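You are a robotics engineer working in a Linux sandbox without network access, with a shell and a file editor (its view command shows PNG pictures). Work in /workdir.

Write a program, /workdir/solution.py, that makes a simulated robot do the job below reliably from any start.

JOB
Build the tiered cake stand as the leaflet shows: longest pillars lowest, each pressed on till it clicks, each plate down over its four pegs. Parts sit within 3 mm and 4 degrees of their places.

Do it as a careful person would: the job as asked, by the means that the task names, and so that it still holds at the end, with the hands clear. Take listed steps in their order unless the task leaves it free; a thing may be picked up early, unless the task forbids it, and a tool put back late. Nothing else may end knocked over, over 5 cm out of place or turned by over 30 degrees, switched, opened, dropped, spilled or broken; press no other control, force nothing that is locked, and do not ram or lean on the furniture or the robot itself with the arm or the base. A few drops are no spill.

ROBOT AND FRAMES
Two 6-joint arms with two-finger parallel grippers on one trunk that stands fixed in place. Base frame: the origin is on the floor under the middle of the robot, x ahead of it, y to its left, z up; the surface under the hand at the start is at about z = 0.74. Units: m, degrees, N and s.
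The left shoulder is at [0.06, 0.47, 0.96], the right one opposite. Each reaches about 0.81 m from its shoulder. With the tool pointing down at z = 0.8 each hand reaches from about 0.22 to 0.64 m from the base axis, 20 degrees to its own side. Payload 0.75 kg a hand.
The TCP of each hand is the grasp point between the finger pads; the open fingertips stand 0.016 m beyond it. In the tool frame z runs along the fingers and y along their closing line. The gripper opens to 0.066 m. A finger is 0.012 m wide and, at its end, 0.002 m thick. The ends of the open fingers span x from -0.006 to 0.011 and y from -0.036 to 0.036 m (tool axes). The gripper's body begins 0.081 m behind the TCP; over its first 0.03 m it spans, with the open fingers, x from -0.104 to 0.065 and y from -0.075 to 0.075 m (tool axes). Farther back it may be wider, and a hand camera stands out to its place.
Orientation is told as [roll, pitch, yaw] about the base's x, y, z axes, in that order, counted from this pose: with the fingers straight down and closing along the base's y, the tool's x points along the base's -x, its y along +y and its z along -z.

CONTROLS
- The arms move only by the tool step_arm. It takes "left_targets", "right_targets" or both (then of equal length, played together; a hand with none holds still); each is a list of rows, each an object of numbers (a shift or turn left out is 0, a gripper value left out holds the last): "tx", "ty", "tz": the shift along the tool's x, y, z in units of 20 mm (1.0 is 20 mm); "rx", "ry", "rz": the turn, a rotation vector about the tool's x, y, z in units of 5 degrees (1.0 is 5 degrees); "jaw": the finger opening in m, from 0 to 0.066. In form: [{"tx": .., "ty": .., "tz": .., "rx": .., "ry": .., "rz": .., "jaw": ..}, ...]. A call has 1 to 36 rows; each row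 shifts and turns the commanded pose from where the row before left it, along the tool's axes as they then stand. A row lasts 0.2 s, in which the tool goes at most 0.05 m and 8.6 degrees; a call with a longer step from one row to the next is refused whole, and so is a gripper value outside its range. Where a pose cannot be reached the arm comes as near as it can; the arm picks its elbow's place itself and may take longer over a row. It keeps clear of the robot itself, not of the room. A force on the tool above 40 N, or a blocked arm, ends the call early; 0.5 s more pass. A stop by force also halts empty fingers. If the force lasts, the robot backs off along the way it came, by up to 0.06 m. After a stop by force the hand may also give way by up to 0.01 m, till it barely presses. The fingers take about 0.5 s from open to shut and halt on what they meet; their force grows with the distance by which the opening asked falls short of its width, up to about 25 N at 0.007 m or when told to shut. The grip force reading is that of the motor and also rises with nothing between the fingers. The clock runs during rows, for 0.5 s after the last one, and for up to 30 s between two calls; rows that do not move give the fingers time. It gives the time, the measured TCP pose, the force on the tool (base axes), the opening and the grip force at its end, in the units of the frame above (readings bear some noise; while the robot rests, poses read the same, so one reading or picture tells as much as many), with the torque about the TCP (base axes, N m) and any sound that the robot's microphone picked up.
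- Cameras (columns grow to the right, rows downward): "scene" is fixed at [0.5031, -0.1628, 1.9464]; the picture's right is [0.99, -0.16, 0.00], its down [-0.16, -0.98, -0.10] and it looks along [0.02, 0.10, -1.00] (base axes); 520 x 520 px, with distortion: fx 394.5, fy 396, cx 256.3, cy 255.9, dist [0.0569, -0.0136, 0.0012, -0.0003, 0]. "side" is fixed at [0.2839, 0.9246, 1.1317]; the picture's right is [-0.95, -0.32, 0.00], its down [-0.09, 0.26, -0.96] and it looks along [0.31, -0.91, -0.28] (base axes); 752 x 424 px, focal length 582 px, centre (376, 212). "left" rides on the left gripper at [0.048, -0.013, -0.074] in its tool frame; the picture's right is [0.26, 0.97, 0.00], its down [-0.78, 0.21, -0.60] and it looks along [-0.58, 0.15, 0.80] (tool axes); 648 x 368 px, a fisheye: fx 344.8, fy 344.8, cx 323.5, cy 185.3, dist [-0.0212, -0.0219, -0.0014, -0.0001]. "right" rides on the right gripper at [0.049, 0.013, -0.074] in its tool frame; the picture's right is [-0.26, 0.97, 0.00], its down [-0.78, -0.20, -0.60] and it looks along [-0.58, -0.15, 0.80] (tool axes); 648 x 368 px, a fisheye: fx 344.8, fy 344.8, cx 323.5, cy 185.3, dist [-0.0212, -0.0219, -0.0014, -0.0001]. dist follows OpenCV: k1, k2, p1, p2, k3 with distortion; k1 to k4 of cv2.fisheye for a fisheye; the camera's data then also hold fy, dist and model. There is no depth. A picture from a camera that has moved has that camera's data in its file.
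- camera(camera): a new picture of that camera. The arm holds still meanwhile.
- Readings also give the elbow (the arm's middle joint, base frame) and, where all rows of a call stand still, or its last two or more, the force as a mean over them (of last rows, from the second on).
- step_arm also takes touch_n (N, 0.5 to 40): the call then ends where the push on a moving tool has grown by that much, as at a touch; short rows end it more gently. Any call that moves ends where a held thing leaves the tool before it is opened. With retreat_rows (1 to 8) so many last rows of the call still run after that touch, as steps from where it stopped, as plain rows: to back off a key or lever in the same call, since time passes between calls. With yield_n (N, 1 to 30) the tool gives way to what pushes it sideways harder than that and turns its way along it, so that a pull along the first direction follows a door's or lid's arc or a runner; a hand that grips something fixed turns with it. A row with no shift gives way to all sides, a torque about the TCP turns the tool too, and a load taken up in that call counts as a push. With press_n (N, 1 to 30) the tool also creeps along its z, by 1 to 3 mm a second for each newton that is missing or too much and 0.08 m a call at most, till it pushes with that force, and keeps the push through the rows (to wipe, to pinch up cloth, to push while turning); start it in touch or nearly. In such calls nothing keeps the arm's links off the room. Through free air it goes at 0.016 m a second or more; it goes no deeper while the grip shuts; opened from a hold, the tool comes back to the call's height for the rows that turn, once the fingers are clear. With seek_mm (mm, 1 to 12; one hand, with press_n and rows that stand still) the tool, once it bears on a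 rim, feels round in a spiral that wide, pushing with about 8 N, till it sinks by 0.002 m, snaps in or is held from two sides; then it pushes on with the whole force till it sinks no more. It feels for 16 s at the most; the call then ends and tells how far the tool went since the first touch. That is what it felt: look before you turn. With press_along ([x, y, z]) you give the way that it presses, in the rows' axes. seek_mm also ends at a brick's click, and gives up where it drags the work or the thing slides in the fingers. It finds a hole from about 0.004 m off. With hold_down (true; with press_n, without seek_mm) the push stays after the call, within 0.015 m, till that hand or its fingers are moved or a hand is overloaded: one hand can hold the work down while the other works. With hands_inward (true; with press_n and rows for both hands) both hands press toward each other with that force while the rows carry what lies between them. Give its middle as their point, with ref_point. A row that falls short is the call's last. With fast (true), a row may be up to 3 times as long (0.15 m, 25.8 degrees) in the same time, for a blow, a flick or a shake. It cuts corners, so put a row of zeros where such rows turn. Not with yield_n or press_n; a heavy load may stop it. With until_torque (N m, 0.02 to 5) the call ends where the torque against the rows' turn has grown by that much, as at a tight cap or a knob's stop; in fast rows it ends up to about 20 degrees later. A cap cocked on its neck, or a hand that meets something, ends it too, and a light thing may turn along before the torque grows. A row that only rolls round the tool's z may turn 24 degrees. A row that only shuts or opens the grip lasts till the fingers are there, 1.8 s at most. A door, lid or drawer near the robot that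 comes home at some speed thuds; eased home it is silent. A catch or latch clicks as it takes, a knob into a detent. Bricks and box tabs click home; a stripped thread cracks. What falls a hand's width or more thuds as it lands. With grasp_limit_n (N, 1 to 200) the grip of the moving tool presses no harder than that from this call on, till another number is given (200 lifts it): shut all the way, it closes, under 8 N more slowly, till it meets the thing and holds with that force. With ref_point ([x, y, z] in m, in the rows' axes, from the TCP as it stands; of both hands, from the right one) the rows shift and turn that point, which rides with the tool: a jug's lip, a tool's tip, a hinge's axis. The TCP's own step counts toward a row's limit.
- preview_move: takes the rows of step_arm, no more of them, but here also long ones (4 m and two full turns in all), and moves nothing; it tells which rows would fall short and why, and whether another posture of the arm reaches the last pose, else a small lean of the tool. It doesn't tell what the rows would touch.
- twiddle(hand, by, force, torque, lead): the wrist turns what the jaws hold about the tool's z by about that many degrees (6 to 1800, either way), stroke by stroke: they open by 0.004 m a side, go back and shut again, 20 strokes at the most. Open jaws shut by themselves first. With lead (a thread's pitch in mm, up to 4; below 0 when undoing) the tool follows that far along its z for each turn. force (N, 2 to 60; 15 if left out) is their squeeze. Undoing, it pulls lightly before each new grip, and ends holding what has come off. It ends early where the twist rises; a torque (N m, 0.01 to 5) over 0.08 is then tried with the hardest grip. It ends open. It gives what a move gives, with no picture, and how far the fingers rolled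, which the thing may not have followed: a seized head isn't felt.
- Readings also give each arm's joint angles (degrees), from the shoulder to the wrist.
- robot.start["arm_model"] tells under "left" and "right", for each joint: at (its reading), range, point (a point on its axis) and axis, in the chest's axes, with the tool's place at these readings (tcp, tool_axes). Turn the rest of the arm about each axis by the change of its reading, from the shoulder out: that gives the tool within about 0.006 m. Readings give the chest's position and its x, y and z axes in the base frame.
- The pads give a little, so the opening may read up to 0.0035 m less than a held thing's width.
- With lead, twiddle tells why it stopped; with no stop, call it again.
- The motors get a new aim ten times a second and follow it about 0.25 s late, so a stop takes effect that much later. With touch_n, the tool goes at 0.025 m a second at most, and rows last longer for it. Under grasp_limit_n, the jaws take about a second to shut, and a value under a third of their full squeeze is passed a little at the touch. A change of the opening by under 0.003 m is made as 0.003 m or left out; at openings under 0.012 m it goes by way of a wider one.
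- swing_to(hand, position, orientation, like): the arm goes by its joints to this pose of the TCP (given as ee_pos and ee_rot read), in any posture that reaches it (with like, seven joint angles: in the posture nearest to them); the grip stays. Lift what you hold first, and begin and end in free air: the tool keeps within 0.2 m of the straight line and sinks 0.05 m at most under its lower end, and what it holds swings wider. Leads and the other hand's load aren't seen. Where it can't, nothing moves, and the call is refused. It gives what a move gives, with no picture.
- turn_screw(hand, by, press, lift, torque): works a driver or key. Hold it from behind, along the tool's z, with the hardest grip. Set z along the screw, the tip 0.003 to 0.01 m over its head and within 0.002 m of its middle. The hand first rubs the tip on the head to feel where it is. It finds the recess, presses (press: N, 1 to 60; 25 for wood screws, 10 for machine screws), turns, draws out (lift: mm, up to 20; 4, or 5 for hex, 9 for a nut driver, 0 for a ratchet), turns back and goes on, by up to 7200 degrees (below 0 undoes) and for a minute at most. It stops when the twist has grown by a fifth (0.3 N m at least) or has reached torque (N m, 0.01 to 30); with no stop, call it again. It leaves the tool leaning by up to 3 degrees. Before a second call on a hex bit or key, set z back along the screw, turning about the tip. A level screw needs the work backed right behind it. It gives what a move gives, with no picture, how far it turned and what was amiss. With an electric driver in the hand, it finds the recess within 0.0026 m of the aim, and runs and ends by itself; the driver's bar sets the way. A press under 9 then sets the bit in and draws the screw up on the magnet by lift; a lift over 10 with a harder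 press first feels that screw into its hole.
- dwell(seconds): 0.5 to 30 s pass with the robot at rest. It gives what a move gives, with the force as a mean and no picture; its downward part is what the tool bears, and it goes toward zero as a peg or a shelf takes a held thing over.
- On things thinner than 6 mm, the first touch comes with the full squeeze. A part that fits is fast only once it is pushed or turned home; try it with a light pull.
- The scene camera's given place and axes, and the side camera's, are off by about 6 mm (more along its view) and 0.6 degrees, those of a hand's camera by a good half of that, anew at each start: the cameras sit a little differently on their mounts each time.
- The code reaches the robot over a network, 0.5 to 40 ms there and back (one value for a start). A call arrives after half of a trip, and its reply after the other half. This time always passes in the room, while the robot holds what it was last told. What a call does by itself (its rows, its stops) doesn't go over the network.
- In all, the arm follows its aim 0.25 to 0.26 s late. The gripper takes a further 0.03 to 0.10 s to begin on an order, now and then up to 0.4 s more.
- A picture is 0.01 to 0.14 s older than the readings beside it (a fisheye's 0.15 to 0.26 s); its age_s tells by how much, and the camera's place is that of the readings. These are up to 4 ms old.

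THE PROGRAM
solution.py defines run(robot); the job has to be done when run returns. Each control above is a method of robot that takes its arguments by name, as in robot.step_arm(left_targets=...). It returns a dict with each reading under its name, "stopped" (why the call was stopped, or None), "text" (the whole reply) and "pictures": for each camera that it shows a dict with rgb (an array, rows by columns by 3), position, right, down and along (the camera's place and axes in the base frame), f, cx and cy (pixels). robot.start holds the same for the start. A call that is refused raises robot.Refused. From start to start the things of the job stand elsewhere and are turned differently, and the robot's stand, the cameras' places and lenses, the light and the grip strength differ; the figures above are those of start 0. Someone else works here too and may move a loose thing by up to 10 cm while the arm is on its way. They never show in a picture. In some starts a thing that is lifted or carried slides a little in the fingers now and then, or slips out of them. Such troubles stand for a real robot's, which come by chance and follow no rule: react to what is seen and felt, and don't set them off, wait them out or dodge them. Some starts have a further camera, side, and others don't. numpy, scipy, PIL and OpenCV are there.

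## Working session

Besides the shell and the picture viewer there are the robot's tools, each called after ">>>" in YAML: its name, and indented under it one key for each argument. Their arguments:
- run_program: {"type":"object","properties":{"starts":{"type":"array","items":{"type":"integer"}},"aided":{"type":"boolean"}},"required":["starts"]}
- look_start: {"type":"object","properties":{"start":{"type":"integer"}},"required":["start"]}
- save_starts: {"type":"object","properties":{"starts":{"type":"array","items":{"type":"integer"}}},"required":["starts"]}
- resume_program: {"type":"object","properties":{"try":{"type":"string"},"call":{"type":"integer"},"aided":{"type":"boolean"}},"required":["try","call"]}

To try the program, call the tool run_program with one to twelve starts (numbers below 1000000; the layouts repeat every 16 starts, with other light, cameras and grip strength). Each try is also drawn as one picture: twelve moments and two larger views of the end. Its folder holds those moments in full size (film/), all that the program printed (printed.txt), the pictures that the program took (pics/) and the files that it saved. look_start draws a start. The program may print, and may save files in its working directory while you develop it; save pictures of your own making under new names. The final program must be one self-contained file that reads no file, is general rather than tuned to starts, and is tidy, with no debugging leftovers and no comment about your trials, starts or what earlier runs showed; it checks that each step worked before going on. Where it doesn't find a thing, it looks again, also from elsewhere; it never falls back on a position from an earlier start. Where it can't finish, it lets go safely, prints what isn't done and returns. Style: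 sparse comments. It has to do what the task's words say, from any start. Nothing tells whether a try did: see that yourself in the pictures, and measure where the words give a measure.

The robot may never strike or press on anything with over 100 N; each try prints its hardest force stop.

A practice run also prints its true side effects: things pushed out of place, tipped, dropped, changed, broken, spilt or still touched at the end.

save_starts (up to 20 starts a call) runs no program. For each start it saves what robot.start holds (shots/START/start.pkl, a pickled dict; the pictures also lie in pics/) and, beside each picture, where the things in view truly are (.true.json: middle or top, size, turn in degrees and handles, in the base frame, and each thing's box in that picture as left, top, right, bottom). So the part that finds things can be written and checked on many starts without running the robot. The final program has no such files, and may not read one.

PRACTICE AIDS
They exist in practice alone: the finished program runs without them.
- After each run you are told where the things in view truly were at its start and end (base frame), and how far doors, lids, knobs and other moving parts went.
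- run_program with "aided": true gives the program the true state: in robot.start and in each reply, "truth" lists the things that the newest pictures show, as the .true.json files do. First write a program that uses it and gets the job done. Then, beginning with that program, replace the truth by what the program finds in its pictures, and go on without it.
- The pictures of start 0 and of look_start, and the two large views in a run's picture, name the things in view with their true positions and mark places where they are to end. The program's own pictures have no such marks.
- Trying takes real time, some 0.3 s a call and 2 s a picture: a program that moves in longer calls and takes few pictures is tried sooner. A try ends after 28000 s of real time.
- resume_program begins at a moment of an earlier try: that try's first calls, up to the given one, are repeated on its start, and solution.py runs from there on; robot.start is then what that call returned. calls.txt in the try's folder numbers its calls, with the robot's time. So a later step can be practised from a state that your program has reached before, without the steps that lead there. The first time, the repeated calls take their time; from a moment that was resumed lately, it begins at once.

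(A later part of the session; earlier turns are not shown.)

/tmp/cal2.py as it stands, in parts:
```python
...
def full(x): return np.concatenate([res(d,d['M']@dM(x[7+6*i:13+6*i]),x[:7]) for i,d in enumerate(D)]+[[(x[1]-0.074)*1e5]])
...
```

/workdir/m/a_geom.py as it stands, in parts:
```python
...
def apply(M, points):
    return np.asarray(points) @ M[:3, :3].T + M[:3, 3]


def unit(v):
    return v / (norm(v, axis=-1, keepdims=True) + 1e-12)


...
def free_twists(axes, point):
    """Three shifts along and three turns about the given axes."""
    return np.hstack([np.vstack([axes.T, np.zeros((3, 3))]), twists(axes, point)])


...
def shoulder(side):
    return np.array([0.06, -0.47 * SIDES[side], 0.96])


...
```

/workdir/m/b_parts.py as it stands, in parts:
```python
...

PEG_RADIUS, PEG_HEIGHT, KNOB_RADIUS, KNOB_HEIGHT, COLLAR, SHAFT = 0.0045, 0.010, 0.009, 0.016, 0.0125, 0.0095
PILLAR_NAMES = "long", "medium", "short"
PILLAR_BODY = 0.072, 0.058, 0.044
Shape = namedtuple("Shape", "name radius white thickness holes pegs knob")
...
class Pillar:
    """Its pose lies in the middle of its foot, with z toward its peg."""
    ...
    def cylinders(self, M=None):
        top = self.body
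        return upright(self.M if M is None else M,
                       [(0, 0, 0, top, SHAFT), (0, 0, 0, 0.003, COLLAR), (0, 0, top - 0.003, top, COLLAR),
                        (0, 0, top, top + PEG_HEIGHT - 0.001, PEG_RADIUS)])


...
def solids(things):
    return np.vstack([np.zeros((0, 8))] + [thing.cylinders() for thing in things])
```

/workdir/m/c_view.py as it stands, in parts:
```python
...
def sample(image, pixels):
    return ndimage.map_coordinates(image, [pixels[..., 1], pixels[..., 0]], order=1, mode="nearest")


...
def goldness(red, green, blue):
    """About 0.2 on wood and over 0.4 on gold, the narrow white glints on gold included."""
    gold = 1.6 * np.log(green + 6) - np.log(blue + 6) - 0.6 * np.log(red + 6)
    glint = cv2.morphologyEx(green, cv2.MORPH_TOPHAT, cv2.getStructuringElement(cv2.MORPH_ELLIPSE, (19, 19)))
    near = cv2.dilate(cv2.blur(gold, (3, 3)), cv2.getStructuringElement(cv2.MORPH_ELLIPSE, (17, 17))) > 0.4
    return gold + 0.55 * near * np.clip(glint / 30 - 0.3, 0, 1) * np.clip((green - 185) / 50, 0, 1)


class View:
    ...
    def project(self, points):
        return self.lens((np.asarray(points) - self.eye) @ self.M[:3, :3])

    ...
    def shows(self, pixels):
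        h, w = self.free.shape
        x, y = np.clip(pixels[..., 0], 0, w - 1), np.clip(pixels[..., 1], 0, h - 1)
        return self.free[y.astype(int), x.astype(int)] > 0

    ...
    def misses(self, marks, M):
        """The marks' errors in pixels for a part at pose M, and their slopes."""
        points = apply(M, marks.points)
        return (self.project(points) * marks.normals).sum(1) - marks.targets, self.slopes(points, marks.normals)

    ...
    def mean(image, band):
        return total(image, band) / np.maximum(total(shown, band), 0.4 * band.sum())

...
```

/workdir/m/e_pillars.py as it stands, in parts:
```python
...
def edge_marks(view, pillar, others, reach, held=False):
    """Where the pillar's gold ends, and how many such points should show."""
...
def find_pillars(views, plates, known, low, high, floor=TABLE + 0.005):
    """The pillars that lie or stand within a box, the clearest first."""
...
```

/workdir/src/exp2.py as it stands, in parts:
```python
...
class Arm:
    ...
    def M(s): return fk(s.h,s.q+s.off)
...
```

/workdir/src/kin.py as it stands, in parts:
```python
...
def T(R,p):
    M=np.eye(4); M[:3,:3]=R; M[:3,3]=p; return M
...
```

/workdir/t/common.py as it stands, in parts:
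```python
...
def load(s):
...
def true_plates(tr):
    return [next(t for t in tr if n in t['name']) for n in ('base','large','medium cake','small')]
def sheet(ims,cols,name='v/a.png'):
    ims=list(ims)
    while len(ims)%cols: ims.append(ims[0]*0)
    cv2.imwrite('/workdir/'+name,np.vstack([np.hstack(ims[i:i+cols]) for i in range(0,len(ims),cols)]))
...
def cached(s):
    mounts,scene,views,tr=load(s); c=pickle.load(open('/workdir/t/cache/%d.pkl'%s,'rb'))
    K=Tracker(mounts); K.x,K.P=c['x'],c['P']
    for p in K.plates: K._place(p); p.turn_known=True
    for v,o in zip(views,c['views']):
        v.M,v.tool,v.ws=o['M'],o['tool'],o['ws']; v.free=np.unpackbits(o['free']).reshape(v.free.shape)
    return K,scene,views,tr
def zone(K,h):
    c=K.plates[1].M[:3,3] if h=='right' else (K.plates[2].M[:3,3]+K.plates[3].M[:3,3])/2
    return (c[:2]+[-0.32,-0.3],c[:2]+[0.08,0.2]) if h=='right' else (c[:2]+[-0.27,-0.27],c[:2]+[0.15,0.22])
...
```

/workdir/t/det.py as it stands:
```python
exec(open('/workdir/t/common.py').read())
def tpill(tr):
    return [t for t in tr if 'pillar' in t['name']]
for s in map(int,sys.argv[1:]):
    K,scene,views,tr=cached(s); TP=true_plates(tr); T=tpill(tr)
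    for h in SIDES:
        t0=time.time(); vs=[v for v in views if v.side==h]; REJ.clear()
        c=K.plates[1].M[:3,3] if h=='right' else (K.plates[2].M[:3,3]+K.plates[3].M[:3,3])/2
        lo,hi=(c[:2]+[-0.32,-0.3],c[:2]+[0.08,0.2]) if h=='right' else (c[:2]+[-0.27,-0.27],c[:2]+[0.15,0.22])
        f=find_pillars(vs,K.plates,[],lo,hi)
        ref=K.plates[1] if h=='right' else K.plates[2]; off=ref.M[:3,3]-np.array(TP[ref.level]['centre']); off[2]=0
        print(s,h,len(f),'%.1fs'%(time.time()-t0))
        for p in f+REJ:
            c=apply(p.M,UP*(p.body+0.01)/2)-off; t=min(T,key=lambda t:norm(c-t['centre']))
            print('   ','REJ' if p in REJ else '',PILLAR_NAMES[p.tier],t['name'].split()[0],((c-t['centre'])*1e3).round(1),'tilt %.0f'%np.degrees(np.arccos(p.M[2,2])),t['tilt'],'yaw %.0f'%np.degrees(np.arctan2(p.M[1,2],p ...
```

View /workdir/v/a.png

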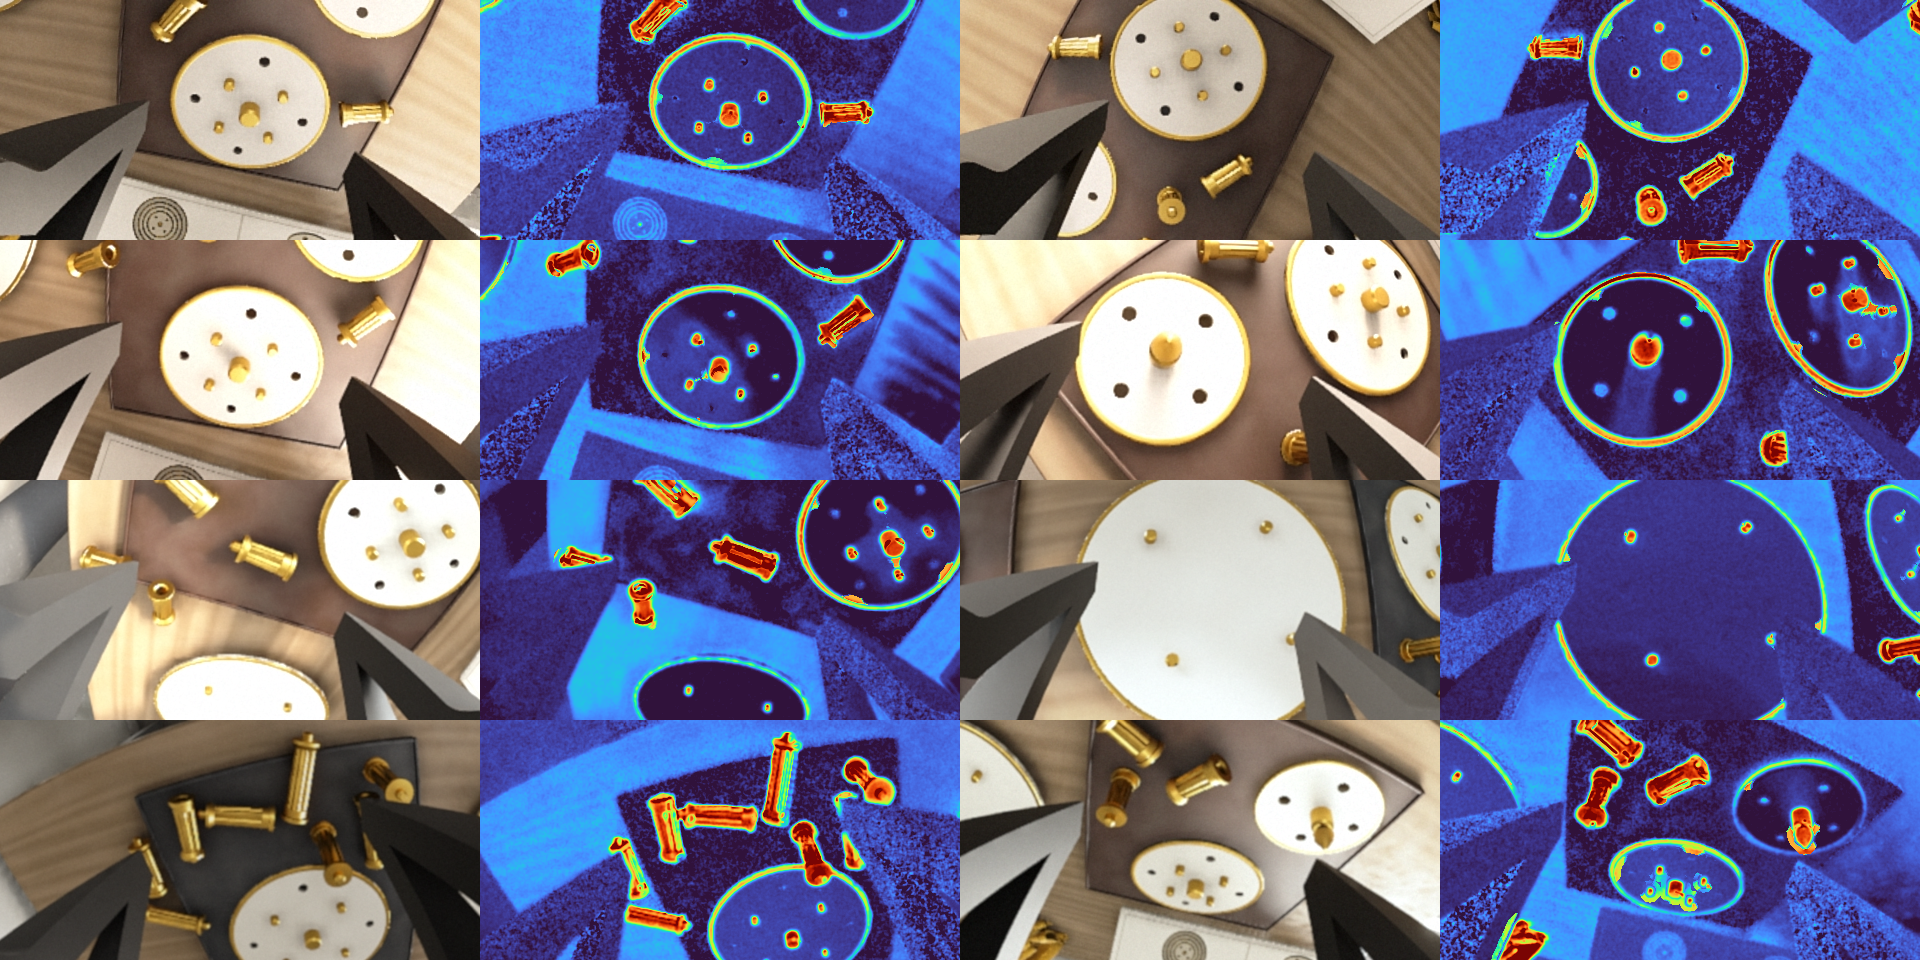

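```bash
cd /workdir; sed -i 's/np.clip((green - 185) \/ 50, 0, 1)/np.clip((green - 150) \/ 60, 0, 1)/' m/c_view.py; cat > t/det3.py <<'E'
exec(open('/workdir/t/common.py').read())
cv2.setNumThreads(1)
for s in map(int,sys.argv[1:]):
    K,scene,views,tr=cached(s); TP=true_plates(tr); T=[t for t in tr if 'pillar' in t['name']]; out={}
    for h in SIDES:
        t0=time.time(); vs=[v for v in views if v.side==h]; REJ.clear()
        f=find_pillars(vs,K.plates,[],*zone(K,h)); out[h]=[(p.tier,p.M) for p in f]
        ref=K.plates[1] if h=='right' else K.plates[2]; off=ref.M[:3,3]-np.array(TP[ref.level]['centre']); off[2]=0
        E=[]; msg=''
        for p in f:
            c=apply(p.M,UP*(p.body+0.01)/2)-off; t=min(T,key=lambda t:norm(c-t['centre'])); e=(c-t['centre'])*1e3; E.append(e)
            if norm(e[:2])>3.5 or PILLAR_NAMES[p.tier] not in t['name'] or abs(np.degrees(np.arccos(p.M[2,2]))-t['tilt'])>7: msg+=' [%s/%s %s tilt %.0f/%d %s]'%(PILLAR_NAMES[p.tier],t['name'].split()[0],e.round(),np.degrees(np.arccos(p.M[2,2])),t['tilt'],np.hstack(p.note))
        print(s,h,len(f),len(REJ),'%.1fs'%(time.time()-t0),'z',np.round(np.mean(E,0)[2],1),msg)
    pickle.dump(out,open('/workdir/t/cache/p%d.pkl'%s,'wb'))
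E
export OMP_NUM_THREADS=1 OPENBLAS_NUM_THREADS=1; (python t/det3.py 16 17 18 19 20 21 22 23 > /tmp/a.txt &  python t/det3.py 24 25 26 27 28 29 30 31 > /tmp/b.txt; wait); cat /tmp/a.txt /tmp/b.txt
```

```text
16 right 8 0 4.3s z 1.8 
16 left 4 0 3.1s z 1.1 
17 right 8 0 5.3s z 0.5 
17 left 4 0 2.7s z 1.1 
18 right 8 0 4.7s z -3.9  [short/long [  2.  13. -34.] tilt 90/0 [   0.66    0.47    0.43 1240.   1190.   1045.  ]]
18 left 4 0 3.4s z 0.7 
19 right 8 0 4.4s z 1.4 
19 left 4 0 2.6s z 1.8 
20 right 8 0 5.9s z 0.8  [long/medium [-2. -7.  0.] tilt 90/91 [    0.86     0.51     0.85 10708.   10155.    8762.  ]]
20 left 4 0 3.3s z 0.6 
21 right 8 0 4.8s z 1.3 
21 left 4 0 2.3s z 2.8 
22 right 8 0 4.5s z 2.4 
22 left 4 0 2.1s z 0.9 
23 right 8 0 5.2s z 1.4  [long/long [-0. -8.  1.] tilt 90/90 [   0.68    0.62    0.57 4934.   4800.   3525.  ]]
23 left 4 0 1.9s z 0.7  [short/short [-7. -4. -2.] tilt 96/77 [   0.76    0.62    0.79 3324.   3108.   1817.  ]]
24 right 8 0 7.0s z -0.1  [medium/medium [ 2. -8. -1.] tilt 98/81 [   0.7     0.6     0.76 6340.   6189.   4319.  ]]
24 left 4 0 2.7s z 1.1 
25 right 8 0 3.7s z -2.4  [medium/long [  4.  19. -34.] tilt 90/0 [   0.58    0.45    0.42 1455.   1435.   1318.  ]]
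25 left 4 0 4.4s z 1.5  [short/short [-7. -2. -0.] tilt 98/78 [   0.81    0.58    0.8  6056.   5732.   4743.  ]]
26 right 8 0 6.9s z 1.3  [medium/medium [-0. -9.  1.] tilt 89/91 [    0.87     0.63     0.83 11742.   11632.    9014.  ]]
26 left 4 0 3.2s z 1.7 
27 right 8 0 6.3s z 1.5 
27 left 4 0 2.2s z 1.7 
28 right 8 0 6.6s z 1.2 
28 left 4 0 4.0s z 0.3 
29 right 8 0 5.7s z 2.1 
29 left 4 0 3.2s z 1.5 
30 right 8 0 4.9s z 1.5 
30 left 4 0 3.9s z 0.7 
31 right 8 0 5.7s z 2.1  [medium/medium [-1. -8.  2.] tilt 90/91 [   0.69    0.64    0.58 8123.   7532.   6546.  ]]
31 left 4 0 3.3s z 1.1 
```

```bash
cd /workdir; cat > t/prof.py <<'E'
exec(open('/workdir/t/common.py').read())
# mean gold map in pillar coordinates, from broadside views
acc={}
for s in range(16,32):
    K,scene,views,tr=cached(s); P=pickle.load(open('t/cache/p%d.pkl'%s,'rb'))
    for h in SIDES:
        for tier,M in P[h]:
            p=Pillar(tier,M)
            if p.standing: continue
            for v in views:
                to=unit(v.eye-p.middle); d=norm(v.eye-p.middle)
                if v.side!=h or d>0.3: continue
                side=unit(np.cross(M[:3,2],to))
                for end,z0 in (('foot',0),('top',p.body)):
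                    c=apply(M,UP*z0)
                    if abs(unit(v.eye-c)@M[:3,2])>0.1: continue
                    zz,rr=np.meshgrid(np.arange(-0.018,0.018,0.0001),np.arange(-0.016,0.016,0.0001))
                    px=v.project(c+zz[...,None]*M[:3,2]+rr[...,None]*side)
                    if not v.shows(px).all(): continue
                    a=sample(v.red,px); 
                    if h=='right' and np.median(a[:10])<70 and np.median(a[-10:])<70: acc.setdefault(end,[]).append(a/np.percentile(a,80))
ims=[]
for end in acc:
    a=np.median(acc[end],0); a=(a+a[::-1])/2; print(end,len(acc[end]))
    im=cv2.cvtColor(cv2.resize(np.clip(a*220,0,255).astype(np.uint8),None,fx=2.5,fy=2.5),cv2.COLOR_GRAY2BGR)
    for i in range(-18,19,2):
        for j in range(-16,17,2): cv2.circle(im,(int((i+18)*25),int((j+16)*25)),2,(0,0,255) if i and j else (0,255,0),-1)
    ims.append(im)
sheet(ims,2)
E
python t/prof.py
```

```text
foot 5
top 5
```

View /workdir/v/a.png

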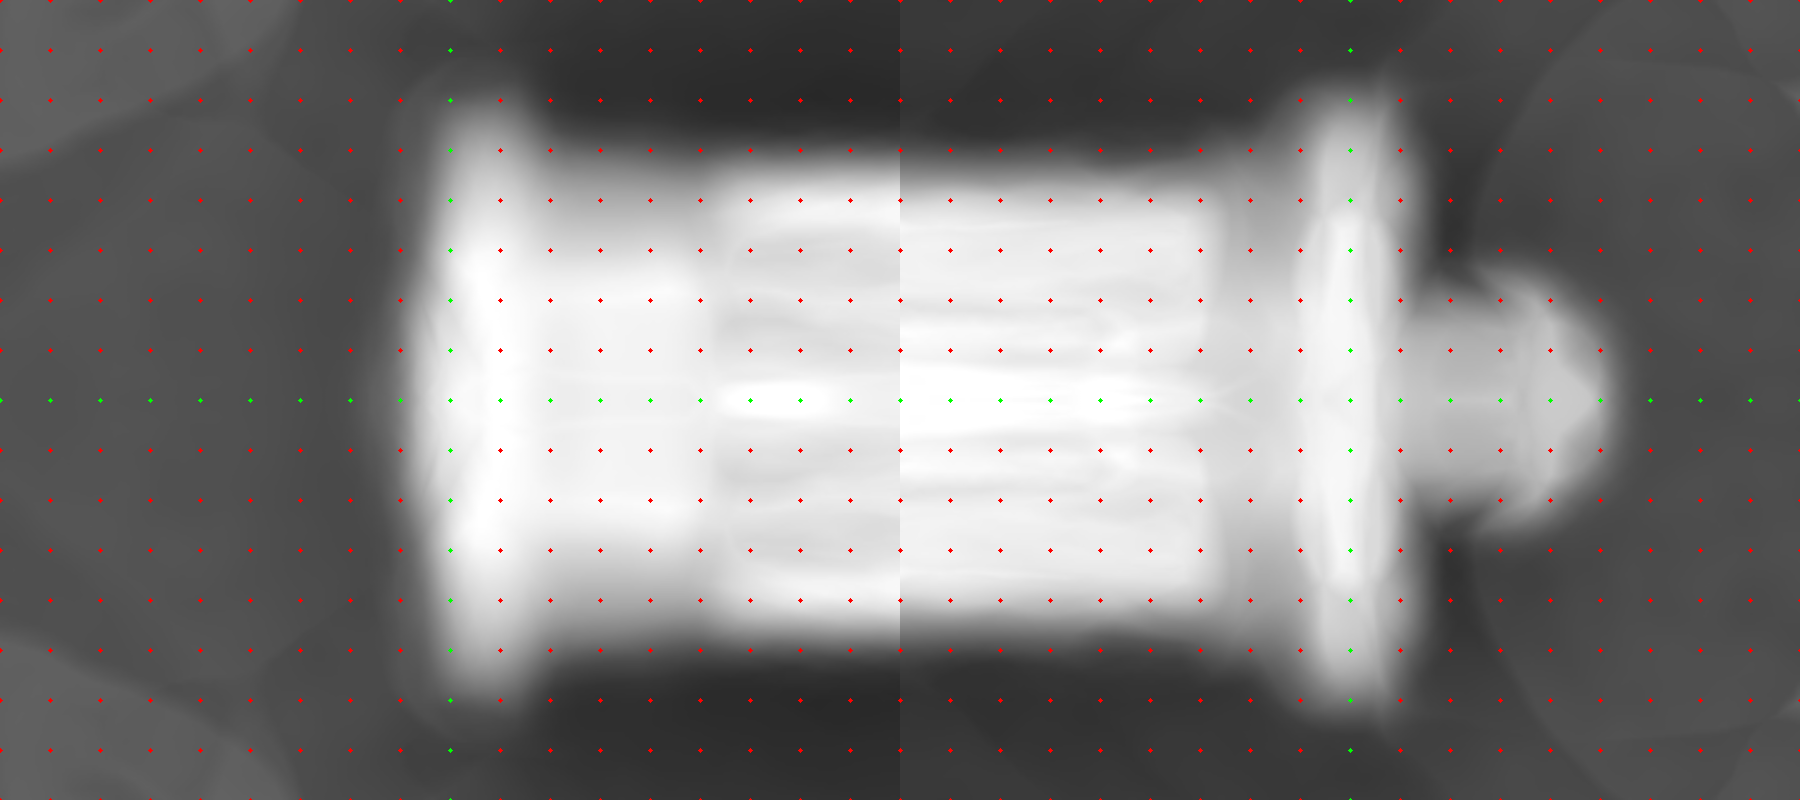

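```bash
cd /workdir; python - <<'E'
p='m/b_parts.py'; s=open(p).read()
s=s.replace("PILLAR_BODY = 0.072, 0.058, 0.044","PILLAR_BODY = 0.074, 0.060, 0.046")
s=s.replace("0.009, 0.016, 0.0125, 0.0095","0.009, 0.016, 0.0123, 0.0094")
s=s.replace('''(0, 0, 0, 0.003, COLLAR), (0, 0, top - 0.003, top, COLLAR),
                        (0, 0, top, top + PEG_HEIGHT - 0.001, PEG_RADIUS)])''','''(0, 0, 0, 0.0033, COLLAR), (0, 0, top - 0.0035, top, COLLAR),
                        (0, 0, top, top + 0.007, PEG_RADIUS)])''')
open(p,'w').write(s)
E
sed -i 's/(p.body+0.01)/(p.body+0.008)/' t/det3.py t/det.py
export OMP_NUM_THREADS=1 OPENBLAS_NUM_THREADS=1; (python t/det3.py 16 17 18 19 20 21 22 23 > /tmp/a.txt &  python t/det3.py 24 25 26 27 28 29 30 31 > /tmp/b.txt; wait); cat /tmp/a.txt /tmp/b.txt | grep '\['
cat > t/res.py <<'E'
exec(open('/workdir/t/common.py').read())
# regress the marks' errors on the model's dimensions
rows=[];ys=[]
names=['shaft_lo','shaft_hi','foot_r','top_r','peg_r','foot0','foot1','top0','top1','peg1','px']
for s in range(16,32):
    K,scene,views,tr=cached(s); P=pickle.load(open('t/cache/p%d.pkl'%s,'rb'))
    for h in SIDES:
        ps=[Pillar(*a) for a in P[h]]
        for p in ps:
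            A=[];B=[];Y=[]
            for v in views:
                if v.side!=h: continue
                m,_=edge_marks(v,p,solids([o for o in ps if o is not p]),3)
                if len(m.targets)<10: continue
                e,sl=v.misses(m,p.M); g=sl[:,:3]@p.M[:3,:3]; X=m.points; r=np.hypot(X[:,0],X[:,1]); z=X[:,2]
                dr=(g[:,:2]*X[:,:2]).sum(1)/r; dz=g[:,2]; c=lambda a,b:np.abs(a-b)<1e-5
                sh=c(r,SHAFT); co=c(r,COLLAR); pg=c(r,PEG_RADIUS); u=z/p.body
                a=np.stack([dr*sh*(1-u),dr*sh*u,dr*co*(u<.5),dr*co*(u>.5),dr*pg,dz*0,dz*co*(u<.5)*(z>.001),dz*co*(u>.5)*(z<p.body-.001),dz*co*(z>p.body-.001),dz*pg*(z>p.body+.001),np.ones(len(e))*1e3],1)*1e-3
                k=np.abs(e)<2; A.append(a[k]); B.append((sl@free_twists(p.M[:3,:3].T,p.middle))[k][:,:5]); Y.append(-e[k])
            if not A: continue
            A,B,Y=np.vstack(A),np.vstack(B),np.hstack(Y); Q,_=np.linalg.qr(B)
            rows.append(A-Q@(Q.T@A)); ys.append(Y-Q@(Q.T@Y))
A=np.vstack(rows);Y=np.hstack(ys); x=np.linalg.lstsq(A,Y,rcond=None)[0]; print(dict(zip(names,x.round(2).tolist())),Y.std(),(Y-A@x).std())
E
python t/res.py
```

```text
18 right 8 0 4.9s z -4.1  [short/long [  2.  13. -32.] tilt 91/0 [   0.66    0.51    0.45 1345.   1238.   1043.  ]]
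23 left 4 0 2.3s z -0.0  [short/short [-7. -5. -3.] tilt 97/77 [   0.76    0.69    0.81 3566.   3228.   1885.  ]]
24 right 8 0 7.2s z -0.7  [medium/medium [ 2. -7. -2.] tilt 99/81 [   0.7     0.65    0.77 6751.   6658.   4609.  ]]
25 right 8 0 3.7s z -3.4  [medium/long [  4.  19. -34.] tilt 90/0 [   0.61    0.47    0.43 1530.   1524.   1322.  ]]
31 right 8 0 7.0s z 1.6  [medium/medium [-1. -7.  2.] tilt 90/91 [   0.69    0.68    0.58 8464.   8201.   6670.  ]]
{'shaft_lo': -0.31, 'shaft_hi': -1.3, 'foot_r': -0.2, 'top_r': -0.54, 'peg_r': -1.1, 'foot0': 0.0, 'foot1': -0.57, 'top0': -0.1, 'top1': -0.83, 'peg1': -0.96, 'px': 0.26} 0.7152885717249804 0.630862947875067
```

```bash
cd /workdir; python - <<'E'
p='m/b_parts.py'; s=open(p).read()
s=s.replace("0.009, 0.016, 0.0123, 0.0094","0.009, 0.016, 0.012, 0.0088")
s=s.replace('''(0, 0, 0, 0.0033, COLLAR), (0, 0, top - 0.0035, top, COLLAR),
                        (0, 0, top, top + 0.007, PEG_RADIUS)])''','''(0, 0, 0, 0.003, COLLAR),
                        (0, 0, top - 0.0035, top - 0.0006, COLLAR - 0.0002), (0, 0, top - 0.001, top + 0.0062, 0.0037)])''')
s=s.replace("[(0, 0, 0, top, SHAFT),","[(0, 0, 0, top - 0.001, SHAFT),")
open(p,'w').write(s)
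E
cat > t/top.py <<'E'
exec(open('/workdir/t/common.py').read())
ims=[]
for s in (29,26,16,22,18,23,24,27):
    K,scene,views,tr=cached(s)
    grid=np.stack(np.meshgrid(np.arange(0.9,0.2,-0.002),np.arange(0.55,-0.6,-0.002),indexing='ij'),-1); g=np.dstack([grid,np.full(grid.shape[:2],TABLE)])
    px=scene.project(g); im=cv2.remap(scene.rgb[...,::-1].copy(),px.astype(np.float32),None,cv2.INTER_CUBIC)
    for h in SIDES:
        c=shoulder(h); cv2.circle(im,(int((0.55-c[1])/0.002),int((0.9-c[0])/0.002)),int(0.69/0.002),(0,0,255),1)
    cv2.putText(im,str(s%16),(5,20),0,0.7,(0,0,255),2); ims.append(im)
    gm=sample(cv2.blur(scene.gold,(3,3)),px); 
    if s in (29,26,16,22): ims.append(cv2.applyColorMap(np.clip(gm*255/0.6,0,255).astype(np.uint8),cv2.COLORMAP_TURBO))
sheet(ims,3)
E
python t/top.py
```

```text
(no output)
```

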